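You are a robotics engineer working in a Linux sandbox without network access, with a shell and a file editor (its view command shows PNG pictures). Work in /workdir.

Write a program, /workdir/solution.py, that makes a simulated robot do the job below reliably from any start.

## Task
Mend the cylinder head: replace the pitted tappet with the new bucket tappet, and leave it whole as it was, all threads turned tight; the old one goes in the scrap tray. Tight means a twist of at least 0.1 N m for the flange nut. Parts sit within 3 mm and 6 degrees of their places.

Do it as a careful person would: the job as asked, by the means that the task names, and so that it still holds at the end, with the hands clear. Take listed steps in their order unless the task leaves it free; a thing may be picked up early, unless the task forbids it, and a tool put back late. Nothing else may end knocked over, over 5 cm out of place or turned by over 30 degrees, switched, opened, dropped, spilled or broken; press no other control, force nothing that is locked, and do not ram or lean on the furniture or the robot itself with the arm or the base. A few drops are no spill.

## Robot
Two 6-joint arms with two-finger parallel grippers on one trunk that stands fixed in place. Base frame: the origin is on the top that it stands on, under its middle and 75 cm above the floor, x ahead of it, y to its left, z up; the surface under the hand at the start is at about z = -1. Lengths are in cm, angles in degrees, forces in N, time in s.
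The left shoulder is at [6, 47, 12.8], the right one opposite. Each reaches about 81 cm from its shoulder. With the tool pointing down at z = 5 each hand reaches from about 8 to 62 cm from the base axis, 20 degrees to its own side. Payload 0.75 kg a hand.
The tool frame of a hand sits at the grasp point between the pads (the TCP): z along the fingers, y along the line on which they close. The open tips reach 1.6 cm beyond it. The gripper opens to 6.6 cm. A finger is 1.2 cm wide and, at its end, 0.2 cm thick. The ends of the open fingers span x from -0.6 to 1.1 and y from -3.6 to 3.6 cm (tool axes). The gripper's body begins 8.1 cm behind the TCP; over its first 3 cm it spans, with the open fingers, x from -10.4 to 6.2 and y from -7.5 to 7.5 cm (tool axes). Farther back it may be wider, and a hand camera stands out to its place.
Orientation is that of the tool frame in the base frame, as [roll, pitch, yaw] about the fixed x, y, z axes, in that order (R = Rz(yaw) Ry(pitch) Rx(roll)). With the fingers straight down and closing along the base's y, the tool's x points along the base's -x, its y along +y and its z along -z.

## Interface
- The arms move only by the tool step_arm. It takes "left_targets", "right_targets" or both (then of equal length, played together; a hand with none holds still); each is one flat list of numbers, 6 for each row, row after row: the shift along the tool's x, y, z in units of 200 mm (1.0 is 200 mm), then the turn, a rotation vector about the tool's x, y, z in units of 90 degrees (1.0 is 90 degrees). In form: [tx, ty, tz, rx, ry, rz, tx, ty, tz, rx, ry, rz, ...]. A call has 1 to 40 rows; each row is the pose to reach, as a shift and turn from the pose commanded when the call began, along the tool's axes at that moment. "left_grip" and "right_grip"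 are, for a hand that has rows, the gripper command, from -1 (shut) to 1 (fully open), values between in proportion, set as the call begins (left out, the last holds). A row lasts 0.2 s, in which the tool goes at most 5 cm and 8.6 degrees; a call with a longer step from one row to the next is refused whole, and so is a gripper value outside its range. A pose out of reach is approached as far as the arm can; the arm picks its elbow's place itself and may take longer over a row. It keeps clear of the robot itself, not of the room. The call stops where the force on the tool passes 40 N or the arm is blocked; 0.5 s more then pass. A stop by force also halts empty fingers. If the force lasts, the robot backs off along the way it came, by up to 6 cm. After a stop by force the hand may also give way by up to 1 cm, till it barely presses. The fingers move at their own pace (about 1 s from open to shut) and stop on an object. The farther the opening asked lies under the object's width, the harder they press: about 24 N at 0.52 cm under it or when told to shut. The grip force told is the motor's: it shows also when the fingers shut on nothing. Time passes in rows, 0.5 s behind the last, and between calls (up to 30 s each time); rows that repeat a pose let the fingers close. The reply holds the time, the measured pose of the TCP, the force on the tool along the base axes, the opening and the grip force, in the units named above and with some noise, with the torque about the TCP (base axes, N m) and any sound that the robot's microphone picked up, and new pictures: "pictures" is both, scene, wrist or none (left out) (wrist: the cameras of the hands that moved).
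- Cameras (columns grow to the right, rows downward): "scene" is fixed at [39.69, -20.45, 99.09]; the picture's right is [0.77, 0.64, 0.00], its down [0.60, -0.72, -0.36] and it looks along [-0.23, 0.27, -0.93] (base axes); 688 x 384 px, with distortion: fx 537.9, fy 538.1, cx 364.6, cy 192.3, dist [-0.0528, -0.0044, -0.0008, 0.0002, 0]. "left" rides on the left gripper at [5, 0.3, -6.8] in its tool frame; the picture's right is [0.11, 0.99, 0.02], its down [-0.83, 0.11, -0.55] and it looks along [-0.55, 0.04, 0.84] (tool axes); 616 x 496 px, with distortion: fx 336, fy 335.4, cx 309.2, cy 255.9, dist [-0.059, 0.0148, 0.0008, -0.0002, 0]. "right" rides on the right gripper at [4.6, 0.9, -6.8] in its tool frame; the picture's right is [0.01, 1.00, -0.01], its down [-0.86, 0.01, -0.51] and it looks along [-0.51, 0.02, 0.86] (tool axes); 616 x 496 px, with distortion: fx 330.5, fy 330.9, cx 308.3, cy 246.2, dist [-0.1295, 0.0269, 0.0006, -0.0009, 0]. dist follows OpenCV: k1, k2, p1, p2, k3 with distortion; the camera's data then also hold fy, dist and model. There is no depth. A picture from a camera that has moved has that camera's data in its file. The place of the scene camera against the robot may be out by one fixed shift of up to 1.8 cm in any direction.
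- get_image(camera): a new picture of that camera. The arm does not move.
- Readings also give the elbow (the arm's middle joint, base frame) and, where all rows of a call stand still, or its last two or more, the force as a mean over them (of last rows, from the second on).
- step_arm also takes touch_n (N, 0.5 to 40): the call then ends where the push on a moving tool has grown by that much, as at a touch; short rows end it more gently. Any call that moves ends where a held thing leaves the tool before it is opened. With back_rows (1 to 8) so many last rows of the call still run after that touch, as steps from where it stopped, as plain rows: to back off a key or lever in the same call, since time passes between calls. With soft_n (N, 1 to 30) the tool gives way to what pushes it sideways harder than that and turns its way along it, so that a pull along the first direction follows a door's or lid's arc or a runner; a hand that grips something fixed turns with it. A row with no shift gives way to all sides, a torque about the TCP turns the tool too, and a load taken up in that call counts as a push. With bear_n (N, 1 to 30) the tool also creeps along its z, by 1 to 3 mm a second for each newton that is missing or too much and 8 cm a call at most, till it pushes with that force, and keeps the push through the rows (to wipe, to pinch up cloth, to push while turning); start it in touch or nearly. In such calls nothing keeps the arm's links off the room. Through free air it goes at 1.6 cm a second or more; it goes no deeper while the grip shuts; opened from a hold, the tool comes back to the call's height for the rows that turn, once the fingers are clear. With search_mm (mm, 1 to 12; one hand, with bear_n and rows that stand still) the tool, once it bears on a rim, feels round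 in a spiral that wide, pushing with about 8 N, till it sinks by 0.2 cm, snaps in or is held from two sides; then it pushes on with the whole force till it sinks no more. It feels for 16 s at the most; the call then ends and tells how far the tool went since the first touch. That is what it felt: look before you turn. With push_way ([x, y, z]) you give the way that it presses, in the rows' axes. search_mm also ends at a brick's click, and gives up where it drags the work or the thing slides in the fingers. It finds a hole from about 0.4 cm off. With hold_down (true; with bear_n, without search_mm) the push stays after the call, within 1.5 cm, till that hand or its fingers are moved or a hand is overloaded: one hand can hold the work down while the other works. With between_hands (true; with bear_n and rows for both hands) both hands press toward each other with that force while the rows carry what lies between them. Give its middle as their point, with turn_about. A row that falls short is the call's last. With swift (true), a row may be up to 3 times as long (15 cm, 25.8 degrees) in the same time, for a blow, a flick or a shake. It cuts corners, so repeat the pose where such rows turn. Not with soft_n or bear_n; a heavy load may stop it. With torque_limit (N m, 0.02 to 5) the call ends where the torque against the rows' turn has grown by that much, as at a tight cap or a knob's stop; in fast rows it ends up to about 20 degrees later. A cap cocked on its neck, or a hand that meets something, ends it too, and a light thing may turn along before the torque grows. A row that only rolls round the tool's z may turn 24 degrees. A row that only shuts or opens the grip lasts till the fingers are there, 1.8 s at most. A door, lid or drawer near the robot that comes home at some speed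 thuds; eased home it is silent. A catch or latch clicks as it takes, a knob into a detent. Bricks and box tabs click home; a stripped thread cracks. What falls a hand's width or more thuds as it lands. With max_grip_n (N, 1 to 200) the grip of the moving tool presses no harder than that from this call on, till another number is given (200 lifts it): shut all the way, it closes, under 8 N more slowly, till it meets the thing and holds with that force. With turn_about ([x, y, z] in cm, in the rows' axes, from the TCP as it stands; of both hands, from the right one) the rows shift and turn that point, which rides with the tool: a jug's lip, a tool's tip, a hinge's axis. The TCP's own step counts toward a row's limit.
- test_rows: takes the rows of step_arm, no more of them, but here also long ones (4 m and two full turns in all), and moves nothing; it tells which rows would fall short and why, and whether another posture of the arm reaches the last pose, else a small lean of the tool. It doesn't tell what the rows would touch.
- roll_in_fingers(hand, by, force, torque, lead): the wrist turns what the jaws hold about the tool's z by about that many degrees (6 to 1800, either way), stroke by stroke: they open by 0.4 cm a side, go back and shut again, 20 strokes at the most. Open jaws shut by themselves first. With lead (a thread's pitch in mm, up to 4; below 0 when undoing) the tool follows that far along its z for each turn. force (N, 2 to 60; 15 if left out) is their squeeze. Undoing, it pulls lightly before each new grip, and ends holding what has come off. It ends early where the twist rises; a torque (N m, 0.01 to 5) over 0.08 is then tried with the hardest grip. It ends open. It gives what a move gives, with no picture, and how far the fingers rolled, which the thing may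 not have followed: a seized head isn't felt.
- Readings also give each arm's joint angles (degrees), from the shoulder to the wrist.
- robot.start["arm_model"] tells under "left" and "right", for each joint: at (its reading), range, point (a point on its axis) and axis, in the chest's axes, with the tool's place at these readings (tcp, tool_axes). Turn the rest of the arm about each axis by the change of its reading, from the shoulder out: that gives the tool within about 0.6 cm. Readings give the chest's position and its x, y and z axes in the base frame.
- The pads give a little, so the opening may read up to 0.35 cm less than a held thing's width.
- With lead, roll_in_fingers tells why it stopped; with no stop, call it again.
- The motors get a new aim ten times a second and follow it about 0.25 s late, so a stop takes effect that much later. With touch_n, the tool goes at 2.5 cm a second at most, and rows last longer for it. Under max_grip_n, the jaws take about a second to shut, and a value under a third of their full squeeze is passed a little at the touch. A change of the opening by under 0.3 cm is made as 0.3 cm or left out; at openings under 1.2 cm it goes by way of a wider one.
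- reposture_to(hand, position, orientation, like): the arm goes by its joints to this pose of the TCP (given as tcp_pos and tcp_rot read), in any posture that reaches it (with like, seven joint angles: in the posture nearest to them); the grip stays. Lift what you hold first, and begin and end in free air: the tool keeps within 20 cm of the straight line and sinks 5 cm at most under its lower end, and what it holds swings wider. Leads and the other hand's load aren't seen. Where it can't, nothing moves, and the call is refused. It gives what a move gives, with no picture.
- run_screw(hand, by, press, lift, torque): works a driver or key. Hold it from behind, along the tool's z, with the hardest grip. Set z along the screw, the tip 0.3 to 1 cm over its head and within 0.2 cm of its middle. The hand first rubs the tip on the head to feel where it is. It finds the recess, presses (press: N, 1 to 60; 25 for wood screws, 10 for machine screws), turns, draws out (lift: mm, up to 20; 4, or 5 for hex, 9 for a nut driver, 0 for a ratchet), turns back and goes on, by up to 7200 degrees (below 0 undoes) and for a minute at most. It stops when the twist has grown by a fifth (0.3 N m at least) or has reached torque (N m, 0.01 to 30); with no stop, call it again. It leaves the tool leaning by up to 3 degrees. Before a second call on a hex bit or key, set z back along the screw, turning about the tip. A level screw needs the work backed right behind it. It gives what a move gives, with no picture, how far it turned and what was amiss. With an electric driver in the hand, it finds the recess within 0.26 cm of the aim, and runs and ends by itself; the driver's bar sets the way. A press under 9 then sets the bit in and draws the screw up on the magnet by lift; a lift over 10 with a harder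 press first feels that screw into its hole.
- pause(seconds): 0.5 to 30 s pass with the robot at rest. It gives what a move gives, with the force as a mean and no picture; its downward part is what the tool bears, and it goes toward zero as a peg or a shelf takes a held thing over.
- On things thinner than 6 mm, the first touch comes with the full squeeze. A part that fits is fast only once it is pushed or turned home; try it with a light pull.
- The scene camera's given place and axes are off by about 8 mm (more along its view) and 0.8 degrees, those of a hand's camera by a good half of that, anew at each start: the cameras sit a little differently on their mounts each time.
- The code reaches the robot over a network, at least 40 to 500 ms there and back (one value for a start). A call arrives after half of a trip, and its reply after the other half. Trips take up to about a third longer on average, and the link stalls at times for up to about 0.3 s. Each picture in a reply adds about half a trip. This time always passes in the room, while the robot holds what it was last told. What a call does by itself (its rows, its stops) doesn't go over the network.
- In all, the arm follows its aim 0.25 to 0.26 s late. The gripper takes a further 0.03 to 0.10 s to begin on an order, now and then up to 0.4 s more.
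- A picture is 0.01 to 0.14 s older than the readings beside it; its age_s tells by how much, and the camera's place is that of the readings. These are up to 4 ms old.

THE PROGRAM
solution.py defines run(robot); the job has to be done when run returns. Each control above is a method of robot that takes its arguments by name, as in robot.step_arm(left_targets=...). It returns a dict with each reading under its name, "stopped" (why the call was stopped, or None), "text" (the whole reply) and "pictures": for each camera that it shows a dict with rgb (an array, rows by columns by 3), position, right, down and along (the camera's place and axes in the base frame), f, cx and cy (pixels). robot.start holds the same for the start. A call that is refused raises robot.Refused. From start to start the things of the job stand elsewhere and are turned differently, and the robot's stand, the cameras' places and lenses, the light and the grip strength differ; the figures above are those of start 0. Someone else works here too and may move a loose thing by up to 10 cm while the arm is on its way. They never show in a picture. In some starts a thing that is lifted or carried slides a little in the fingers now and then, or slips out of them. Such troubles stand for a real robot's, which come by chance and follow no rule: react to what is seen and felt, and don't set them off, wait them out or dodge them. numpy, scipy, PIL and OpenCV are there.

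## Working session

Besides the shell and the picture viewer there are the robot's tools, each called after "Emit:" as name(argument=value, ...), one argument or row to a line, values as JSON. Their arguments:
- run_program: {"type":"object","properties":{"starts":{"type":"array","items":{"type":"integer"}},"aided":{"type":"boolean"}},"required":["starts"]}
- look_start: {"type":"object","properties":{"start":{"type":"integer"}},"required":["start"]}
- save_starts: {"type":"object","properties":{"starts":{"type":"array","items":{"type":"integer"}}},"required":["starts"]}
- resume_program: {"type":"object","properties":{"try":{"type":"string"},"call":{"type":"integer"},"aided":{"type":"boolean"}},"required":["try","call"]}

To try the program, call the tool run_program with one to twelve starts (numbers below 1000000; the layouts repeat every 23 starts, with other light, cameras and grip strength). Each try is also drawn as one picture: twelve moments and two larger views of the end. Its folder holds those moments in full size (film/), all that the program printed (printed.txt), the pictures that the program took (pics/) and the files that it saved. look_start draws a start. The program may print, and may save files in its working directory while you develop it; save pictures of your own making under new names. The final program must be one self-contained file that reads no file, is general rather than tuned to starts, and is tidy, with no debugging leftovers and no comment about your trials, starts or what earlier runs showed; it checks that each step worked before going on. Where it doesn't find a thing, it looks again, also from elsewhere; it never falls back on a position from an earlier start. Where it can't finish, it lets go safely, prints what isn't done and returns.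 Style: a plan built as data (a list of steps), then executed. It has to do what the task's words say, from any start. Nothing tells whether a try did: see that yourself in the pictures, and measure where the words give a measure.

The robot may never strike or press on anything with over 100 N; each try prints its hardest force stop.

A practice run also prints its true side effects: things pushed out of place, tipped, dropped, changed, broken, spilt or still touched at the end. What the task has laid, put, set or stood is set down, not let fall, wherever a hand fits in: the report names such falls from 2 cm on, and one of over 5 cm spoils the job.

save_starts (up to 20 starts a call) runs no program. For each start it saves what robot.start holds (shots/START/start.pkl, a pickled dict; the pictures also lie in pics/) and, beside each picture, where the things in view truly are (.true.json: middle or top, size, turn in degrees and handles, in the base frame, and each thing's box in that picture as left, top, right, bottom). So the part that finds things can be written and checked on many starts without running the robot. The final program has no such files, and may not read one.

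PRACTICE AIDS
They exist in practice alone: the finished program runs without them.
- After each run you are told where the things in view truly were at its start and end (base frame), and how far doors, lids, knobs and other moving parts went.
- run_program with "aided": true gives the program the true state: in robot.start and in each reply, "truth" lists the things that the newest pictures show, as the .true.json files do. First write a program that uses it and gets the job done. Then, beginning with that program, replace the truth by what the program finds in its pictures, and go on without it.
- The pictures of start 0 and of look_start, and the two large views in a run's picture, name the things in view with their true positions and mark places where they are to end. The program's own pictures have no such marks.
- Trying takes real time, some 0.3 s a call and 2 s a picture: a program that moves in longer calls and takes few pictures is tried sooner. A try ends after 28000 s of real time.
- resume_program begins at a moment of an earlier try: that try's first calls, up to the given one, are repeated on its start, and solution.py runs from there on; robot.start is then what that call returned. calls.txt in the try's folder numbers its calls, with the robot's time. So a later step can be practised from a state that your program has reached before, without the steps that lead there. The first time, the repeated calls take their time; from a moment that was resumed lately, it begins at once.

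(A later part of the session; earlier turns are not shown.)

```bash
cd /workdir; cat src/30_arm.py src/60_job.py
```

```text
# ---------------------------------------------------------------------------------------------------- arms

OPEN = 6.6
TIP = 1.6
PAD = np.array([0.3, 0.0, TIP - 0.45])
# Outline of a fingertip as its camera sees it, in tool axes with y counted from the gripping face.
FINGER = np.array([[1.16, 0.88, 0], [0.845, 0.166, TIP], [0.845, 0, TIP], [-0.152, 0, TIP], [-0.717, 0.15, 0]])


def pad_at(point, yaw, lean):
    """The pose of the tool that has a point between the ends of its pads."""
    return frame(point, down(yaw, lean)) @ frame(-PAD)


def raised(pose, distance):
    """A pose of the tool moved upward along the faces of its pads."""
    return shifted(pose, distance * unit(UP - pose[2, 1] * pose[:3, 1]))


def finger_edges(opening):
    parts = polyline(FINGER[:2], 0.16), polyline(FINGER[2:], 0.16)
    points = np.vstack([part[0] for part in parts]) + [0, opening / 2, 0]
    tangents = np.vstack([part[1] for part in parts])
    return np.r_[points, points * [1, -1, 1]], np.r_[tangents, tangents * [-1, 1, -1]]


def finger_mask(view, eye):
    """The pixels that the fingers cover."""
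    back = np.linspace(0, 3.4, 18)[:, None]
    outline = np.r_[FINGER[1] + back[::-1] * (FINGER[0] - FINGER[1]), FINGER[2:3],
                    FINGER[3] + back * (FINGER[4] - FINGER[3])] + [0, view.opening / 2, 0]
    mask = np.zeros(view.grey.shape, np.uint8)
    for side in (-1, 1):
        pixels = view.project(outline * [1, side, 1], eye)
        pixels = pixels[pixels[:, 0] > -999]
        beyond = [pixels[-1] + [0, 900], pixels[0] + [900 * side, 900], pixels[0] + [900 * side, 0]]
        cv2.fillPoly(mask, [np.r_[pixels, beyond].astype(np.int32)], 255)
    return cv2.dilate(mask, np.ones((5, 5)))


class Chain:
    """The kinematics of one arm."""
    USED = [0, 1, 3, 4, 5, 6]

    def __init__(self, model, chest):
        self.zero = np.radians(np.array(model["at"])[self.USED])
        self.limits = np.radians(np.array(model["range"])[self.USED])
        self.points = np.array(model["point"])[self.USED] + chest
        self.axes = unit(np.array(model["axis"])[self.USED])
        self.tool = frame(model["tcp"] + chest, Rotation.from_matrix(np.array(model["tool_axes"]).T).as_matrix())

    def links(self, joints):
        poses = [np.eye(4)]
        for axis, point, angle in zip(self.axes, self.points, joints - self.zero):
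            axes = rotation(axis * angle)
            poses.append(poses[-1] @ frame(point - axes @ point, axes))
        return poses[1:]

    def pose(self, joints):
        return self.links(joints)[-1] @ self.tool

    def solve(self, goal, joints, still=()):
        """Joints for a pose; with some joints kept still, the position goes before the orientation."""
        joints = joints.copy()
        weight = np.repeat([1.0, 2.0 if still else 20.0], 3)
        free = [j for j in range(6) if j not in still]
        for _ in range(40):
            links = self.links(joints)
            pose = links[-1] @ self.tool
            axes = np.array([link[:3, :3] @ axis for link, axis in zip(links, self.axes)])
            levers = pose[:3, 3] - np.array([carry(link, point) for link, point in zip(links, self.points)])
            slopes = (np.c_[np.cross(axes, levers), axes] * weight)[free]
            error = np.r_[goal[:3, 3] - pose[:3, 3], rotation_vector(goal[:3, :3] @ pose[:3, :3].T)] * weight
            step = np.linalg.solve(slopes @ slopes.T + 0.01 * np.eye(len(free)), slopes @ error)
            joints[free] += step * min(1.0, 0.3 / (np.abs(step).max() + 1e-12))
            if np.abs(step).max() < 1e-5:
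                break
        return joints

    def strain(self, poses):
        """How near poses bring the arm to its limits: 0 at ease, 1 at a limit."""
        shoulder, elbow, wrist = self.points[[1, 2, 4]]
        fingers, closing = poses[:, :3, 2], poses[:, :3, 1]
        reach = poses[:, :3, 3] - norm(self.tool[:3, 3] - wrist) * fingers - shoulder
        stretch = norm(reach, axis=1) / (norm(elbow - shoulder) + norm(wrist - elbow))
        slope = np.arcsin(unit(reach)[:, 2:]) - np.arccos(np.minimum(stretch, 1))[:, None]
        forearm = np.cos(slope) * unit(reach * FLAT) + np.sin(slope) * UP
        hinge = unit(np.cross(forearm, fingers))
        bend, roll = between(forearm, fingers), between(hinge, closing)
        twist = between(hinge, unit(np.cross(UP, reach)))
        body = carry_each(poses, grid([-4.3, 4.3], [-7.5, 0, 7.5], [-7]).reshape(-1, 3))
        gap = rod_distance(body, shoulder * FLAT, shoulder - 2 * UP, 9.0).min(axis=1)
        return np.max([0 * bend, (stretch - 0.88) / 0.105, (bend - 105) / 19, (35 - bend) / 25, (roll - 140) / 30,
                       (twist - 50) / 70, (22 - norm(reach * FLAT, axis=1)) / 10, 1 - gap / 2.5], axis=0) ** 4


class Arm:
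    """One arm, moved by its true pose: the readings corrected by joint offsets and by the newest look."""
    SHOULDER = 1
    LEAST_MOVE = np.radians([0.03, 0.05, 0.05, 0.08, 0.06, 0.3])

    def __init__(self, robot, side):
        self.robot, self.side = robot, side
        self.chain = Chain(robot.start["arm_model"][side], np.array(robot.start["chest position"]))
        self.base = self.chain.points[self.SHOULDER]
        self.sign = np.sign(self.base[1])
        self.play = np.radians([0.14, 1.05, 0.42, 0.15, 0.2, 0.17])
        self.wound = np.zeros(6)
        self.bias, self.fix = np.zeros(6), np.eye(4)
        self.eye = self.told_eye = self.view = None
        self.load = self.in_hand = self.held_width = None
        self.take(robot.start)

    @property
    def pose(self):
        return self.fix @ self.chain.pose(self.joints + self.bias)

    @property
    def position(self):
        return self.pose[:3, 3]

    @property
    def yaw(self):
        return yaw_of(self.pose)

    @property
    def push(self):
        return self.reading("contact_force")[2]

    @property
    def keeps_aim(self):
        return "commanded pose is now the measured" not in self.reply["text"]

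    def reading(self, name):
        return np.array(self.reply[f"{self.side}_{name}"])

    def take(self, reply):
        self.reply = reply
        read = frame(self.reading("tcp_pos"), Rotation.from_euler("xyz", self.reading("tcp_rot"), True).as_matrix())
        self.joints = self.chain.solve(read, np.radians(self.reading("joint angles")[Chain.USED]))
        self.opening = float(self.reading("opening"))
        self.view = View(reply["pictures"][self.side]) if self.side in (reply.get("pictures") or {}) else None
        if self.view:
            if self.eye is None:
                self.eye = self.told_eye = inv(read) @ self.view.pose
            self.view.arm, self.view.joints, self.view.opening = self, self.joints, self.opening
            self.place_view(self.view, self.fix)
        if self.load:
            self.load.pose = self.pose @ self.in_hand
            self.load.last_held = self.load.position
            if self.opening < self.held_width - 0.7:
                part, self.load = self.load, None
                part.state, part.dropped, part.ever_dropped = LOST, True, True
                raise Trouble(f"the {part.name} slipped out of the fingers")
        return reply

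    def place_view(self, view, fix=np.eye(4)):
        view.tool = fix @ self.chain.pose(view.joints + self.bias)
        view.pose, view.covered = view.tool @ self.eye, finger_mask(view, self.eye)

    def joints_for(self, goal, near=None, still=()):
        near = self.joints if near is None else near
        return self.chain.solve(inv(self.fix) @ goal, near + self.bias, still) - self.bias

    def send(self, steps, grip=None, look=False, **options):
        rows = [np.r_[step[:3, 3] / 20, np.degrees(rotation_vector(step[:3, :3])) / 90] for step in steps]
        options[f"{self.side}_targets"] = [round(float(value), 6) for value in np.ravel(rows)]
        if grip is not None:
            options[f"{self.side}_grip"] = float(np.clip(2 * grip / OPEN - 1, -1, 1))
        if look:
            options["pictures"] = "wrist"
        try:
            return self.take(self.robot.step_arm(**options))
        except self.robot.Refused as refusal:
            raise Trouble(f"a move of the {self.side} arm was refused ({refusal})") from refusal

    def stay(self, rows=1, **options):
        before = self.joints
        reply = self.send([np.eye(4)] * rows, **options)
        self.wound = (self.wound + before - self.joints) * (self.keeps_aim and "bear_n" not in options)
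        return reply

    def follow(self, poses, still=(), pressing=False, **options):
        """Go through poses, a row for each, leading each joint by the play that its friction leaves."""
        while len(poses) > 38:
            reply, poses = self.follow(poses[:30], grip=options.get("grip")), poses[30:]
            if reply["stopped"]:
                return reply
        first, count = self.joints, len(poses)
        joints, wound, aims = first, self.wound, []
        for pose in poses:
            change = self.joints_for(pose, joints, still) - joints
            moving = np.abs(change) * count > self.LEAST_MOVE
            wound = np.where(moving, np.sign(change) * self.play, np.clip(wound, -self.play / 2, self.play / 2))
            if count > 1 and not aims:
                aims.append(self.chain.pose(joints + wound))
            joints = joints + change
            aims.append(self.chain.pose(joints + wound))
        reply = self.send(inv(self.chain.pose(first + self.wound)) @ np.array(aims + aims[-1:]), **options)
        left = joints + wound - self.joints
        moved = moving & ((np.abs(self.joints - first) > np.radians(0.1)) | (count > 3))
        if not self.keeps_aim:
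            self.wound = np.zeros(6)
        elif pressing and not reply["stopped"]:
            self.wound = left
        else:
            if count <= 2 and not reply["stopped"]:
                reversed_now = moved & (np.sign(wound) * self.wound < -0.2 * self.play)
                learnt = np.clip(left * np.sign(wound), 0.3 * self.play, 1.7 * self.play + 0.002)
                self.play = np.where(reversed_now, 0.85 * self.play + 0.15 * learnt, self.play)
            self.wound = np.where(moved, np.sign(wound) * self.play, np.clip(left, -self.play, self.play))
        return reply

    def move(self, goal, pace=3.0, **options):
        """Go straight to a pose; the shoulder, which has the most play, takes no part in a slight move."""
        slight = (abs(self.joints_for(goal) - self.joints)[self.SHOULDER] < np.radians(0.45)
                  and norm(goal[:3, 3] - self.position) < 5)
        return self.follow(straight(self.pose, goal, pace), (self.SHOULDER,) if slight else (), **options)

    def arc(self, start, goal, height, pull):
        """Poses on a way round the shoulder that keeps over a height and never overwinds the wrist."""
        ends = []
        for pose in (start, goal):
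            reach = (pose[:3, 3] - self.base) * FLAT
            heading = wrap(bearing(reach) + 45 * self.sign) - 45 * self.sign
            axes = turn("z", -heading) @ pose[:3, :3]
            tilt = np.degrees(rotation_vector(axes @ down(yaw_of(axes)).T))
            ends.append(np.r_[heading, yaw_of(axes), norm(reach), max(pose[2, 3], height), tilt])
        change = ends[1] - ends[0]
        length = norm([np.radians(change[0]) * max(end[2] for end in ends), abs(change[2]) + 3 * pull, change[3]])
        poses = []
        for part in np.linspace(0, 1, int(max(length / 3, (abs(change[:2].sum()) + norm(change[4:])) / 6)) + 2):
            heading, yaw, radius, level, *tilt = ends[0] + part * change
            poses.append(frame(self.base * FLAT, turn("z", heading))
                         @ frame([radius - pull * np.sin(np.pi * part), 0, level], rotation(np.radians(tilt)) @ down(yaw)))
        return poses

    def spin(self, degrees, rise=0.0, pace=23.9, **options):
        """Set the grip, then roll about the tool's axis, anticlockwise as seen from above."""
        parts = np.linspace(0, 1, int(np.ceil(abs(degrees) / pace)) + 1)
        steps = [frame([0, 0, -rise * part], turn("z", -degrees * part)) for part in parts]
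        aim = self.chain.pose(self.joints + self.wound) @ steps[-1]
        reply = self.send(steps, **options)
        self.wound = np.clip(self.chain.solve(aim, self.joints) - self.joints, -self.play, self.play) * self.keeps_aim
        return reply

    def settle(self, goal, within=0.06, height=0.2, tries=6):
        """Repeat a short move until the tool rests close enough to the goal, or on something above it."""
        for _ in range(tries):
            miss = goal[:3, 3] - self.position
            if miss[2] < 0 and self.push > 24:
                self.move(shifted(self.pose, 0.1 * UP))
                break
            if norm(miss[:2]) < within and abs(miss[2]) < height and askew(goal, self.pose) < 0.6 + 10 * within:
                break
            self.move(goal)


# ---------------------------------------------------------------------------------------------------- getting about

class Workplace:
    """What is known of the bench, and how the hands see it and get about over it."""

    def __init__(self, robot):
        self.arms = [Arm(robot, "right"), Arm(robot, "left")]
        self.head = self.bench = self.calibration = self.busy = None
        self.views, self.parts, self.stops = [], {}, []

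    @staticmethod
    def home(arm):
        return frame([24, 36 * arm.sign, 28], down())

    def start_afresh(self):
        """Forget where hands were stopped and grips missed; what was in the way may be gone by now."""
        self.stops.clear()
        for part in self.parts.values():
            part.misses.clear()

    def nearest_arm(self, point):
        return min(self.arms, key=lambda arm: norm(arm.base - point))

    def look(self, arm):
        """The hand's present view, with the arm's pose corrected by the holes that it shows."""
        if arm.view is None:
            arm.stay(look=True)
        view, arm.fix = arm.view, np.eye(4)
        view.head = self.head
        arm.place_view(view)
        seen, pixels = match_holes(view, self.head, 0.8) if self.head.covers(arm.position, 2) else ([], [])
        if len(seen):
            holes, tool = self.head.at(HOLES[seen]), view.tool
            change = adjust(lambda v: (view.project(holes, tool @ nudge(v) @ arm.eye) - pixels).ravel() / 0.25,
                            [0.08] * 3 + [0.12] * 3, rounds=2)
            arm.fix = tool @ nudge(change) @ inv(tool)
            arm.place_view(view, arm.fix)
            trace("  look", arm.side, seen, change)
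        trace_view(view)
        return view

    def look_past(self, arm):
        """The hand's present view without what it holds."""
        view = self.look(arm)
        if arm.load:
            view.cover(carry(view.tool @ arm.in_hand, arm.load.shape.points))
            view.covered = cv2.dilate(view.covered, np.ones((15, 15)))
        return view

    def glance(self, arm, pose):
        arm.move(pose, look=True)
        self.views.append(arm.view)
        return arm.view

    def find_head(self, arm):
        for x, y, yaw in ((17, 5, 0), (15, 0, 0), (22, 8, 20), (14, 12, -20), (25, 2, 0), (12, 4, 0)):
            head = spot_head(self.glance(arm, frame([x, y * arm.sign, 26], down(yaw * arm.sign, 12))), DECK_HEIGHT - 0.5)
            if head:
                return head
        raise Trouble("the cylinder head was not found")

    def calibrate(self, arm):
        """Look over an arm's side of the bench, then at the head from all sides."""
        for x, y, lean in ((28, 40, 5), (24, 27, 22), (14, 25, 22), (4, 25, 22), (16, 18, 12)):
            self.glance(arm, frame([x, y * arm.sign, 29], down(0, lean)))
        rough = self.find_head(arm)
        self.calibration = self.calibration or Calibration(rough)
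        self.calibration.sightings.append((arm.view, *match_holes(arm.view, rough, 2.0)))
        self.calibration.add_arm(arm, [view for view in self.views if view.arm is arm])
        self.head = self.calibration.solve()
        for along, across, height, yaw in ((4, 3, 12, 0), (3, 0, 14, 80), (3, 1, 13, 35), (0, 1, 13, -35),
                                           (1, 0, 14, -80), (9, 2, 11, 0)):
            spot = self.head.position + [across, along * arm.sign, height]
            reach = (spot - arm.base) * FLAT
            view = self.glance(arm, frame(spot - unit(reach) * max(0, norm(reach) - 50), down(yaw * arm.sign)))
            self.calibration.sightings.append((view, *match_holes(view, self.head, 1.6)))
            self.head = self.calibration.solve()
        arm.move(frame(arm.position + 4 * UP, down()))
        arm.move(self.home(arm))
        for view in self.views:
            view.arm.place_view(view)

    def clearance(self, points, spare=None):
        """How far points are from the fixed things and from the parts that rest somewhere."""
        return np.min([self.bench.distance(points)] + [part.distance(points) for part in self.parts.values()
                                                       if part is not spare and part.state not in (HELD, LOST)], axis=0)

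    def risks(self, arm, poses, opening, margin=0.0, spare=None):
        """For each pose, the risk from known things (1 at a touch or a limit of the arm) and from unseen ones."""
        points = hand_points(opening)
        body = np.nonzero(points[:, 2] < -5)[0]
        wanted = margin + 0.15 + 0.08 * (TIP - points[:, 2])
        if arm.load and margin:
            load = carry(arm.in_hand, arm.load.shape.points[::len(arm.load.shape.points) // 60])
            points, wanted = np.r_[points, load], np.r_[wanted, margin * (0.65 + 0.14 * norm(load, axis=1))]
        points = carry_each(poses, points)
        gaps = [self.clearance(points, spare)]
        gaps += [rod_distance(points, other.base * FLAT, other.base, 7.5) for other in self.arms]
        gaps += [rod_distance(points, *carry(self.home(other), [[0, 0, -9], [0, 0, -20]]), 10)
                 for other in self.arms if other is not arm]
        near = np.maximum(0, 1 - np.min(gaps, axis=0) / wanted).max(axis=1)
        unseen = np.minimum(self.bench.doubt(points) / 4, 1)
        low = np.clip(np.minimum(3 * unseen, self.head.bench + 5.5 - points[..., 2]), 0, 1)[:, body].max(axis=1)
        barred = sum(0.5 * (norm((poses - stop)[:, :3] * [6, 6, 6, 1], axis=(1, 2)) < 8) for stop in self.stops)
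        return arm.chain.strain(poses) + near ** 2 + barred, 0.4 * unseen.mean(axis=1) + 0.12 * unseen.max(axis=1) + 0.9 * low

    def costs(self, arm, poses, opening, margin=0.0, spare=None):
        """The risks of poses, with the strain of rising from them."""
        return sum(self.risks(arm, poses, opening, margin, spare)) + 0.4 * arm.chain.strain(frame(6 * UP) @ poses)

    def cheapest(self, arm, choices, opening, extra=0.0, margin=0.0, spare=None):
        """The least sum of a choice's cost and its extra, and which choice has it; a choice is a pose or several."""
        def summed(measure, chosen):
            return measure(chosen.reshape(-1, 4, 4)).reshape(len(chosen), -1).sum(axis=1)

        extra = np.broadcast_to(extra, len(choices))
        least = extra + summed(arm.chain.strain, choices)
        order, best = np.argsort(least), (np.inf, 0)
        for batch in np.array_split(order, len(order) // 100 + 1)[:25]:
            if least[batch[0]] >= best[0]:
                break
            costs = extra[batch] + summed(lambda poses: self.costs(arm, poses, opening, margin, spare), choices[batch])
            best = min(best, (costs.min(), batch[costs.argmin()]))
        return best

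    def route(self, arm, start, goal, opening):
        """The cost and the poses of the lowest clear way between two poses: up, round the shoulder, down."""
        if norm((goal - start)[:2, 3]) < 0.7 and askew(goal, start) < 6:
            return 0.0, straight(start, goal, 2.0)
        floor, best = min(start[2, 3], goal[2, 3]), (np.inf, [])
        for effort, rise, pull in sorted((0.006 * rise + 0.004 * pull, rise, pull)
                                         for rise in (0, 1.5, *range(3, 28, 2)) for pull in (0, 5, 10, 16)):
            if effort >= best[0]:
                break
            level = arm.arc(start, goal, floor + rise, pull)
            up, descent = straight(start, level[0], 2.0)[:-1], straight(level[-1], goal, 2.0)
            known, unseen = self.risks(arm, np.array(up + level + descent), opening, 1.6)
            cost = effort + known[len(up):-len(descent)].max() + 0.15 * unseen.sum()
            best = min(best, (cost, up + level[:1] + level + level[-1:] + descent), key=lambda way: way[0])
        return best

    def way_to(self, arm, goal, opening):
        """The route to a pose and its cost; by way of the hand's home where that is clearly safer."""
        cost, way = self.route(arm, arm.pose, goal, opening)
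        if cost > 0.5:
            first, out = self.route(arm, arm.pose, self.home(arm), opening)
            second, back = self.route(arm, self.home(arm), goal, opening)
            if first + second < cost - 0.1:
                return first + second, out + back
        return cost, way

    def travel(self, arm, goal, grip=None, look=False):
        """Bring a hand to a pose in free air, after the other hand has made way."""
        if self.busy not in (None, arm):
            self.travel(self.busy, self.home(self.busy))
        self.busy = arm
        if not self.head.covers(goal[:3, 3], 2):
            arm.fix = np.eye(4)
        for _ in range(3):
            cost, way = self.way_to(arm, goal, max(arm.opening, grip or 0))
            trace("  route", arm.side, goal[:3, 3], yaw_of(goal), "cost", cost, "top", max(p[2, 3] for p in way), len(way)) if cost else None
            stopped = arm.follow(way, grip=grip, look=look)["stopped"]
            miss = goal[:3, 3] - arm.position
            if norm(miss) < 1.5:
                return
            trace("  SHORT", miss, stopped)
            if stopped or miss[2] < -1 and arm.push > 24:
                self.stops.append(arm.pose)
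                arm.move(shifted(arm.pose, 2 * UP + unit((arm.base - arm.position) * FLAT)))
                if norm(miss[:2]) < 5:
                    break
        self.stops.append(goal)
        raise Trouble(f"the {arm.side} hand does not get where it should")

    def look_at(self, arm, point, distance, across=None):
        """A view of a point from about that far, from above or slantwise along a level direction; None if out of reach."""
        sight = arm.eye[:3, 3] + distance * arm.eye[:3, :3] @ unit(np.array([0, -0.48 if arm.load else -0.25, 1]))
        poses = np.array([frame(point - down(yaw, lean) @ sight, down(yaw, lean))
                          for yaw in range(0, 360, 20) for lean in (20, 10, 0, -12, -24)])
        eyes = (poses @ arm.eye)[:, :3, 3]
        rays = unit(eyes - point)
        extra = 0.3 * (1 - rays[:, 2]) + 2.0 * self.head.hides(point, eyes) + 0.0003 * between(poses[:, :3, 1], arm.pose[:3, 1])
        if across is not None:
            screened = self.clearance(point + np.arange(1.5, 6, 0.5)[:, None, None] * rays).min(axis=0) < 0.3
            extra += np.abs(0.65 - np.abs(rays @ across)) + 0.6 * screened
        cost, index = self.cheapest(arm, poses, OPEN, extra, margin=1.0)
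        if cost > 1.8 or self.way_to(arm, poses[index], OPEN)[0] > 1.0:
            return None
        self.travel(arm, poses[index], grip=None if arm.load else OPEN, look=True)
        return self.look_past(arm)
```

```bash
cd /workdir; cat src/70_hands.py
```

```text
# ---------------------------------------------------------------------------------------------------- handling

AROUND = np.r_[np.zeros((1, 3)), 11 * circle(5), 24 * circle(8)]


def count_near(spot, others):
    return sum(norm((spot - other)[:2]) < 1.5 for other in others)


class Hands(Workplace):
    """Finding, taking, carrying and seating parts."""
    CLEAR_MATCH = 0.5

    def match(self, view, part, poses, reach):
        """The pose of a resting part, within reach of the given ones, that agrees best with a view, and how well."""
        steps = np.arange(-reach, reach + 0.01, 0.15)
        pose = best_match(view, part.shape, poses, grid(steps, steps, [0]).reshape(-1, 3))
        rocking = [5, 0.5] if part.kind is SHAFT else [0.01, 0.01]
        swivel = 10 if len(part.swivelled(pose)) > 1 else 0.01
        pose, score = fit_shape(view, part.shape, pose, [1, 1, 0.05, *rocking, swivel], turn("z", yaw_of(pose)))
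        mirrors_bench = part.kind is TAPPET and on_its_side(pose)
        return pose, score + 0.06 * mirrors_bench

    def sight(self, view, part, reach):
        """Tells whether a view shows a resting part about where it is thought to be, and notes its exact pose."""
        pose, score = self.match(view, part, part.swivelled(part.pose), reach)
        trace_part("  sight", self, view, part, pose, "score", score, "moved", pose[:3, 3] - part.position)
        seen = score > self.CLEAR_MATCH - 0.08 * fallen(pose)
        part.pose, part.state = (pose, LOOSE) if seen else (part.pose, LOST)
        return seen

    def match_seated(self, view, part):
        """The pose of a part in or straight over its place, and how well it agrees; the deeper, the less its play."""
        steps, play = np.arange(-1.2, 1.21, 0.15), 0.1 if part.round else 0.28
        shifts = grid(steps, steps, np.arange(0, part.kind.entry + 0.1, 0.15)).reshape(-1, 3)
        shifts = shifts[norm(shifts * FLAT, axis=1) < play * (1 + 3 * (shifts[:, 2] / part.kind.entry) ** 2)]
        turns = range(0, 60, 10) if part.kind is NUT else [0]
        pose = best_match(view, part.shape, [part.home @ frame(axes=turn("z", yaw)) for yaw in turns], shifts,
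                          0.03 * norm(shifts * (FLAT / play + UP), axis=1))
        return fit_shape(view, part.shape, pose, [0.05, 0.05, 0.3, 2, 1, 2], self.head.axes)

    @staticmethod
    def match_lodged(view, part):
        """The pose of a tappet or the camshaft that rests awry on its place, and how well it agrees."""
        if part.kind not in (TAPPET, SHAFT):
            return None, 0.0
        pose, score = fit_shape(view, part.shape, best_match(view, part.shape, *part.lodgings()), [0.05] * 3 + [10] * 3)
        return pose, score * (tilt_of(pose) > 14 or part.kind is SHAFT and norm((pose - part.home)[:3, 3]) > 0.6)

    def check_seated(self, view, part):
        """See whether a part is in its place, rests just over it, is lodged on it or is not there."""
        pose, score = self.match_seated(view, part)
        lodged, rival = self.match_lodged(view, part)
        trace_part("  seated", self, view, part, pose, "score", score, "lodged", rival)
        if rival > max(score, self.CLEAR_MATCH) + 0.04:
            part.pose, part.state = lodged, LOOSE
        elif score < self.CLEAR_MATCH - 0.05 or pose[2, 3] < part.home[2, 3] - 0.3:
            part.state = LOST
        elif part.kind is NUT or norm((pose - part.home)[:3, 3]) < 0.3 and askew(pose, part.home) < 6:
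            part.pose, part.state = part.home, FITTED
        else:
            part.pose, part.state = pose, UNSEATED

    def look_at_place(self, arm, part):
        """A slantwise view, in which a part differs from the bore or the pedestal under it."""
        return self.look_at(arm, part.home[:3, 3], 15, self.head.axes[:, 1])

    def without_others(self, view, part):
        """A view without the head's fixed features and the other parts."""
        if view:
            for x, y, length, width, rounding, top in HEAD_BLOCKS[1:]:
                corners = grid([-1, 1], [-1, 1], [top, -DECK_HEIGHT * (top < 0)]).reshape(-1, 3)
                corners = self.head.at(corners * [length + rounding, width + rounding, 1] + [x, y, 0])
                view.cover(corners[~self.head.hides(corners, view.pose[:3, 3])])
            for other in self.parts.values():
                if other is not part and other.state != LOST:
                    view.cover(carry(other.pose, other.shape.points))
        return view

    def candidates(self, views, part, rests, middle, reach):
        """The spots of the bench and the deck on which the views suggest that a part lies, best first."""
        steps = [np.arange(-limit, limit, 0.3) for limit in np.broadcast_to(reach, 2)]
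        found = search(views, part.shape, [pose for rest in rests for pose in part.lying(*rest)],
                       self.bench.floor(grid(steps[0] + middle[0], steps[1] + middle[1], [0])[:, :, 0]),
                       partial(self.bench.promise, part), 0.6 * (len(views) > 1))
        taken = [other.position for other in self.parts.values() if other.state == LOOSE]
        spots = []
        for score, pose in found:
            spot = self.bench.floor(carry(pose, part.waist))
            if count_near(spot, taken + spots) == 0 and count_near(spot, part.misses) < 2:
                spots.append(spot)
                trace("  candidate", part.name, score, spot, tilt_of(pose)) if len(spots) < 4 else None
        return spots

    def flange_seen(self, views, pose):
        """How clearly views show the flange of a camshaft that has this pose."""
        flange, shifts = flange_shape(self.head.size), grid([-0.2, 0, 0.2], [-0.2, 0, 0.2], [0]).reshape(-1, 3)
        return sum(edge_scores(view, view.edge_maps(2), flange, pose, shifts).max() ** 2 for view in views if view)

    def right_way_round(self, pose, view):
        """The camshaft's lobes look alike either way round, so look at both its ends."""
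        poses = [pose, pose @ frame(axes=turn("z", 180))]
        ends = [carry(each, self.head.size * FLANGE) for each in poses]
        views = [view] + [self.look_at(self.nearest_arm(end), end, 20) for end in ends]
        return max(poses, key=partial(self.flange_seen, views))

    def recognise(self, part, spot):
        """Look at a spot from above and from the side; tells whether the part lies there, and notes on which face."""
        arm, distance = self.nearest_arm(spot), 15 + 0.7 * part.kind.block[0]
        above = self.without_others(self.look_at(arm, spot + UP, distance) or self.look_at(arm, spot + UP, 26), part)
        if above is None:
            return False
        guesses = [self.match(above, part, frame(spot) @ poses, 1.5) for rest in part.kind.rests
                   for poses in np.array_split(part.lying(*rest), 2) if len(poses)]
        pose, score = max(guesses, key=lambda guess: guess[1])
        trace_part("  recognise", self, above, part, pose, "scores", [(round(tilt_of(p)), round(s, 2)) for p, s in guesses])
        if score < self.CLEAR_MATCH - 0.08:
            return False
        across = unit(np.cross(pose[:3, 0 if part.kind is SHAFT else 1], UP))
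        aside = self.without_others(self.look_at(arm, carry(pose, part.waist), distance, across), part) or above
        verdicts = []
        for first, score in guesses:
            pose, again = self.match(aside, part, part.swivelled(first), 0.6)
            evidence = sum(len(part.shape.seen(pose, view)[0]) * (value - 0.4) for view, value in ((above, score), (aside, again)))
            verdicts.append((evidence * (1 + 0.08 * pose[:3, 2] @ part.pose[:3, 2]), (score + again) / 2, pose))
        evidence, score, pose = max(verdicts, key=lambda verdict: verdict[0])
        trace_part("  verdict", self, aside, part, pose, "scores", [(round(tilt_of(p)), round(e), round(s, 2)) for e, s, p in verdicts])
        if score > self.CLEAR_MATCH and evidence > 15:
            part.pose, part.state = self.right_way_round(pose, above) if part.kind is SHAFT else pose, LOOSE
        return part.state == LOOSE

    def find(self, part):
        """Look for a lost part in its place if it fell near that, then around where it was; tells whether it is found."""
        origin = part.position if part.last_held is None else part.last_held
        if part.state == LOST and part.home is not None and count_near(part.home[:3, 3], part.misses) < 2:
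            if norm(origin[:2] - part.home[:2, 3]) < 12 and origin[2] > self.head.position[2]:
                view = self.look_at_place(self.nearest_arm(origin), part)
                if view:
                    self.check_seated(view, part)
        elsewhere = [part.position] * int(norm((part.position - origin)[:2]) > 6)
        for point in self.bench.floor(np.array([*elsewhere, *(origin + AROUND)])):
            if part.state == LOST and (self.head.covers(point) or self.bench.openness(point[None])[0] > 0.25):
                view = self.without_others(self.look_at(self.nearest_arm(point), point + UP, 27), part)
                if view:
                    any(self.recognise(part, spot) for spot in self.candidates([view], part, part.kind.rests, point, 18)[:2])
        return part.state != LOST

    def check_hold(self, arm):
        """See how the part lies in the fingers now."""
        part, view = arm.load, self.look(arm)
        view.covered = np.zeros_like(view.covered)
        last, axes = view.tool @ arm.in_hand, view.tool[:3, :3]
        pad = view.tool @ frame(PAD)
        slides = grid(np.arange(-0.9, 0.91, 0.15), [0], np.arange(-0.6, 1.21, 0.15)).reshape(-1, 3)
        fits = [fit_shape(view, part.shape, last, [0.1, 0.05, 0.05, 1, 1.5, 1], axes)]
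        for tilts in np.array_split(np.arange(-30, 31, 2 if part.kind is SHAFT else 6), 3):
            slid = best_match(view, part.shape, [pad @ frame(axes=turn("y", tilt)) @ inv(pad) @ last for tilt in tilts],
                              slides @ axes.T, 0.002 * np.abs(tilts)[:, None] + 0.08 * norm(slides, axis=1))
            fits.append(fit_shape(view, part.shape, slid, [0.2, 0.05, 0.1, 1, 3, 1], axes))
        maps = view.edge_maps(0)
        odds = [np.log1p(explained(view, maps, part.shape, pose)) - 0.008 * askew(pose, last) for pose, _ in fits]
        pose, score = fits[np.argmax(np.add(odds, [0.1, 0, 0, 0]))]
        trace_part("  hold", self, view, part, pose, "score", score, "slid", axes.T @ (pose - last)[:3, 3], np.degrees(axes.T @ rotation_vector(pose[:3, :3] @ last[:3, :3].T)))
        if score > self.CLEAR_MATCH - 0.08:
            arm.in_hand = inv(view.tool) @ pose
        part.pose = view.tool @ arm.in_hand

    def holder(self, part):
        return next((arm for arm in self.arms if arm.load is part), None)

    def close_on(self, arm, part, goal):
        """Lower the fingers and shut them; on the camshaft, right beside a lobe, which keeps its heavy end up."""
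        arm.move(goal, 0.4)
        arm.settle(goal, 0.13, 0.18, 3)
        if part.kind is SHAFT:
            arm.stay(grip=SHAFT.width * part.size + 0.3)
            arm.settle(shifted(goal, 0.18 * part.pose[:3, 0]), 0.08, 0.2, 3)
        arm.stay(grip=0, look=True)
        self.look(arm)
        widths = sorted([part.kind.width * part.size, part.span(inv(part.pose) @ goal)])
        slack = 0.3 + 0.25 * fallen(part.pose)
        if not widths[0] - slack < arm.opening + 0.1 < widths[1] + slack:
            trace("  opening", arm.opening)
            self.let_go(arm, part)
            part.note_miss()
            raise Trouble(f"the fingers did not close on the {part.name}")
        self.note_load(arm, part)

    def note_load(self, arm, part):
        """The pads have drawn the part to the middle and square to them."""
        in_hand = inv(arm.pose) @ part.pose
        facing = np.abs(in_hand[1, :3]) > 0.7
        faces = [0, 1, 1] if part.kind is SHAFT else facing if part.kind is CAP or facing[2] else FLAT
        normal = in_hand[:3, :3] @ unit(in_hand[1, :3] * faces)
        axes = rotation(np.cross(normal, [0, 1, 0])) @ in_hand[:3, :3]
        arm.in_hand = frame(carry(in_hand, part.waist) * [1, 0, 1], axes) @ frame(-part.waist)
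        if part.kind is NUT and not fallen(part.pose):
            arm.in_hand = arm.in_hand @ frame(axes=turn("z", wrap(yaw_of(inv(arm.in_hand)), 60)))
        arm.load, arm.held_width = part, min(arm.opening, part.kind.width * part.size)
        part.state, part.dropped = HELD, False
        self.check_hold(arm)

    def let_go(self, arm, part):
        """Ease the push, open the fingers and rise."""
        arm.load = None
        arm.move(arm.pose)
        arm.stay(grip=max(part.kind.opening, arm.opening + 0.6))
        arm.move(raised(arm.pose, 3.5), 1.0, look=True)
        return self.look(arm)

    def fitting_costs(self, arm, part):
        """The holds with which a part can be taken from its place or put there, their leans and their costs."""
        holds, leans = part.holds(part.kind.lean)
        return holds, leans, 0.01 * np.abs(leans) + self.costs(arm, part.home @ holds, part.kind.opening, spare=part)

    def take_out(self, part, preferred):
        """Grip a part in its place on the head and lift it clear."""
        choices = {arm: self.fitting_costs(arm, part) for arm in self.arms}
        arm = min(self.arms, key=lambda arm: choices[arm][2].min() + 0.3 * (arm is not preferred))
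        holds, _, costs = choices[arm]
        goal = part.pose @ holds[costs.argmin()]
        trace(" take_out", part.name, arm.side, "cost", costs.min(), "yaw", yaw_of(goal), "lean", between(goal[:3, 2], -UP))
        above = shifted(goal, (part.kind.depth + part.kind.block[3] + 0.7) * UP)
        self.travel(arm, shifted(above, max(0, self.head.at(0, 0, 8.2)[2] - above[2, 3]) * UP), part.kind.opening, True)
        self.look(arm)
        if arm.position[2] > above[2, 3] + 1.5:
            arm.settle(frame([*goal[:2, 3], arm.position[2]], goal[:3, :3]), 0.2, 1.0)
            arm.move(above, 1.0, look=True)
            self.look(arm)
        arm.settle(above, 0.12, 0.3)
        self.close_on(arm, part, goal)
        arm.move(shifted(arm.pose, (part.kind.entry + 1.2) * UP), 0.3, look=True)
        self.check_hold(arm)

    def pick(self, arm, part, hold):
        """Pick a part off the bench; False if it turns out to lie otherwise than was thought."""
        low = part.kind.depth + part.kind.block[3] / 2 + 0.8 + fallen(part.pose)
        for height, reach in ((4.0, 1.5), (low, 0.45)):
            before = part.pose
            self.travel(arm, raised(part.pose @ hold, height), part.opening(hold), True)
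            if not self.sight(self.look(arm), part, reach):
                raise Trouble(f"the {part.name} is no longer where it was")
            cost_before, cost = self.costs(arm, np.array([before, part.pose]) @ hold, part.opening(hold), spare=part)
            if cost > cost_before + 0.3 or askew(part.pose, before) > 15 and not part.round:
                return False
        goal = part.pose @ hold
        arm.settle(raised(goal, low), 0.1, 0.3)
        self.close_on(arm, part, goal)
        arm.move(shifted(arm.pose, 2 * UP), 0.7)
        return True

    def fetch(self, part, holds, extras, limit):
        """Pick up a loose part in the easiest way, given each arm's extra costs; None if no way is easy enough."""
        opening = min(map(part.opening, holds))
        for _ in range(3):
            cost, index, arm = min(((*self.cheapest(arm, part.pose @ holds, opening, extra, spare=part), arm)
                                    for arm, extra in extras.items()), key=lambda choice: choice[0])
            trace(" fetch", part.name, arm.side, "cost", cost, "yaw", yaw_of(part.pose @ holds[index]), "lean", between(holds[index][:3, 2], -UP))
            if cost > limit:
                return None
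            if self.pick(arm, part, holds[index]):
                return arm
        raise Trouble(f"the {part.name} does not stay as it was seen")

    def take_anyhow(self, part, preferred):
        """Get a part into a hand; over one that has fallen, the hand leans toward its top if there is room for that."""
        holds = part.waist_holds() if fallen(part.pose) else part.holds(part.steepest)[0]
        slants = tilt_of(holds).max() - tilt_of(holds)
        skew = np.maximum(0, [part.span(hold) - part.kind.width * part.size - 0.4 for hold in holds])
        extra = 0.008 * slants + 0.8 * fallen(part.pose) * (slants > 3) + skew
        detours = {arm: 0.3 * (arm is not preferred) for arm in self.arms}
        arm = self.holder(part) or self.fetch(part, holds, {arm: extra + detours[arm] for arm in self.arms}, 2.8)
        if arm is None and part.kind is CAP:
            arm = self.fetch(part, part.cross_holds(), detours, 2.8)
        if arm is None:
            part.note_miss()
            raise Trouble(f"the {part.name} lies out of reach")
        return arm

    def room_for(self, part, poses):
        """How much bare bench is left round a part in each pose, and how far it is from the edge or something large."""
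        centres, radius = part.footprint()
        points = self.bench.floor(carry_each(poses, centres))
        room, edge = self.bench.room(points)
        for other in self.parts.values():
            if other.state == LOOSE:
                room = np.minimum(room, other.distance(points))
        return room.min(axis=1) - radius, edge.min(axis=1)

    @staticmethod
    def landing(arm):
        """The axes in which the held part is let go of, to tip onto the most upright face that a lean allows."""
        axes, lean = down(arm.yaw) @ arm.in_hand[:3, :3], arm.load.steepest
        slant, tilts = tilt_of(axes), [tilt for tilt, _ in arm.load.kind.rests]
        rest = next((tilt for tilt in tilts if slant < tilt + 2.1 * lean), tilts[-1])
        return rotation(unit(np.cross(axes[:, 2], UP)) * np.radians(min(slant - rest, lean + 2))) @ axes

    def free_place(self, arm, taker):
        """A pose for the held part on bare bench, where the given arm can take it again."""
        part, landing = arm.load, self.landing(arm)
        spots = self.bench.cells[::2, ::2][self.bench.bare[::2, ::2]]
        turns = np.arange(-180, 180, 15 if part.kind is SHAFT else 30)
        places = np.array([frame(spot) for spot in spots])[:, None] @ [frame(axes=turn("z", angle)) for angle in turns]
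        places = places.reshape(-1, 4, 4)
        poses = places @ part.laid(np.zeros(3), landing)
        room, edge = self.room_for(part, poses)
        extra = (0.06 * np.maximum(0, 3.5 - room) ** 2 + 0.025 * np.maximum(0, 10 - edge) + 9 * (room < 0.8)
                 + sum(0.0025 * norm(places[:, :2, 3] - near[:2], axis=1) for near in (self.head.position, arm.position))
                 + 0.0003 * np.resize(np.abs(turns), len(poses)))
        if taker is arm:
            extra += 0.015 * np.maximum(0, 14 - np.abs(places[:, 1, 3]))
        else:
            extra += taker.chain.strain(np.array([pad_at(spot + UP, bearing(spot - taker.base), -part.kind.lean / 2)
                                                  for spot in spots])).repeat(len(turns))
        tools = [poses @ inv(arm.in_hand)]
        if fallen(landing):
            toward_top = rotation(unit(np.cross(UP, landing[:, 2])) * np.radians(part.steepest))
            tools.append(places @ frame(2 * UP, toward_top @ down(yaw_of(landing @ arm.in_hand[:3, :3].T))))
        cost, index = self.cheapest(arm, np.stack(tools, axis=1), part.kind.opening, extra)
        trace(" free_place", part.name, poses[index][:3, 3], yaw_of(poses[index]), "tilt", tilt_of(landing), "room", room[index], "cost", cost)
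        if cost > 9:
            raise Trouble(f"there is no room for the {part.name} on the bench")
        return poses[index]

    def press(self, arm, goal, pace=0.25, look=False):
        """Push down a little beyond a pose; tells how far above it the tool stays."""
        arm.move(shifted(goal, -0.45 * UP), pace, pressing=True, look=look)
        trace("  press", arm.position - goal[:3, 3], arm.reading("contact_force"), arm.reply["stopped"])
        return arm.position[2] - goal[2, 3]

    def set_down(self, arm, pose):
        """Lower the held part until it stands, and let go; tells whether it is then seen there."""
        part = arm.load
        goal = pose @ inv(arm.in_hand)
        self.travel(arm, shifted(goal, UP))
        unloaded = arm.push
        for lower in np.arange(0, 1.3, 0.3):
            if self.press(arm, shifted(goal, -lower * UP)) > -0.22 or arm.push > max(unloaded, 5) + 8:
                break
        part.state = LOST
        view = self.let_go(arm, part)
        if tilt_of(pose) > 8:
            return self.recognise(part, self.bench.floor(carry(part.pose, part.waist)))
        part.pose = frame(part.position, turn("z", yaw_of(part.pose)))
        return self.sight(view, part, 0.9)

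    def park(self, arm, taker):
        """Stand the held part on a free place, after a look that the place is still free."""
        part = arm.load
        for _ in range(5):
            pose, in_hand = self.free_place(arm, taker), arm.in_hand
            self.travel(arm, shifted(pose @ inv(in_hand), 6 * UP), look=True)
            self.check_hold(arm)
            self.bench.revise(self.look_past(arm))
            if self.room_for(part, pose[None])[0][0] > 0.5 and askew(in_hand, arm.in_hand) < 6:
                break
        if not self.set_down(arm, pose):
            raise Trouble(f"the {part.name} does not stand where it was put")

    def set_right(self, part):
        """Bring a part that has fallen onto the bench and upright, by a quarter turn with each grip."""
        for _ in range(6):
            arm = self.holder(part)
            if not (arm and fallen(down() @ arm.in_hand[:3, :3])
                    or part.state == LOOSE and (fallen(part.pose) or self.head.covers(part.position))):
                return
            arm = self.take_anyhow(part, self.nearest_arm(part.position))
            self.park(arm, arm)
        raise Trouble(f"the {part.name} does not come to stand upright")

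    def fitting_pose(self, arm):
        """The pose in which the held part is best put in its place, and its cost; a round part goes in at any turn."""
        part = arm.load
        turns = range(0, 360, 15) if part.round else [0]
        poses = np.array([part.home @ frame(axes=turn("z", angle)) for angle in turns])
        cost, index = self.cheapest(arm, poses @ inv(arm.in_hand), part.kind.opening)
        return poses[index], cost

    def holds_well(self, arm):
        kind = arm.load.kind
        return (between(arm.in_hand[2, :3], -UP) < kind.lean + 9 and abs(arm.in_hand[0, 3] - kind.aside) < 0.4 + kind.aside
                and self.fitting_pose(arm)[1] < 1.7)

    def take_for_fitting(self, part, arms):
        """Get a part into a hand as it must be held to go in its place, by way of a better place if need be."""
        taker, extras = self.nearest_arm(part.home[:3, 3]), {}
        if self.holder(part) in arms and self.holds_well(self.holder(part)):
            return self.holder(part)
        for arm in arms:
            holds, leans, costs = self.fitting_costs(arm, part)
            extras[arm] = np.array([costs[leans == lean].min() for lean in leans]) if part.round else costs
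        for limit in (0.8, 1.3, 1.7):
            arm = not self.holder(part) and self.fetch(part, holds, extras, limit)
            if arm:
                return arm
            self.park(self.take_anyhow(part, taker), taker)
        raise Trouble(f"the {part.name} cannot be gripped for fitting")

    def hover(self, arm, pose, within, aside=np.zeros(3)):
        """Bring the held part to just above its pose on the head; aside keeps it off a neighbour on its way down."""
        part = arm.load
        low = shifted(pose, (part.kind.entry * part.size + 0.5) * UP)
        high = shifted(pose, (self.head.at(0, 0, STUD_TOP + 1.5)[2] + part.height - pose[2, 3]) * UP + aside)
        if norm((part.pose - pose)[:2, 3]) > 0.7 or askew(part.pose, pose) > 6:
            self.travel(arm, high @ inv(arm.in_hand), look=True)
            self.check_hold(arm)
            if not self.holds_well(arm):
                raise Trouble(f"the {part.name} has turned in the fingers")
            arm.settle(high @ inv(arm.in_hand), 0.2, 0.6)
        arm.move(shifted(low, aside / 2) @ inv(arm.in_hand), 0.8, look=True)
        self.check_hold(arm)
        arm.settle(low @ inv(arm.in_hand), within, 0.25, 8)
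        trace("  hover", part.name, (part.pose - low)[:3, 3], askew(part.pose, low))

    def seat(self, arm, aside):
        """Lower the held part into its place, feeling for the way in where it does not go by itself."""
        part, pose = arm.load, self.fitting_pose(arm)[0]
        entry = part.kind.entry * part.size
        for attempt in range(5):
            self.hover(arm, pose, 0.06, aside * (attempt == 0))
            goal = pose @ inv(arm.in_hand)
            if self.press(arm, shifted(goal, (entry - 0.6) * UP), 0.2) > 0.05:
                arm.stay(2, bear_n=6, search_mm=3)
                trace("  searched", arm.position - goal[:3, 3], arm.reply["stopped"])
                if arm.position[2] - goal[2, 3] > entry - 0.55:
                    continue
            for height in np.arange(0, entry - 0.6, 0.8)[::-1]:
                if height < arm.position[2] - goal[2, 3] and self.press(arm, shifted(goal, height * UP)) > 0.25:
                    break
            self.check_hold(arm)
            if part.position[2] - pose[2, 3] < min(0.8, entry - 0.65):
                part.state = LOST
                view = self.let_go(arm, part)
                self.check_seated(part.kind is TAPPET and self.look_at_place(arm, part) or view, part)
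                return
        arm.move(shifted(arm.pose, (entry + 1) * UP), 0.5)
        self.park(arm, arm)
```

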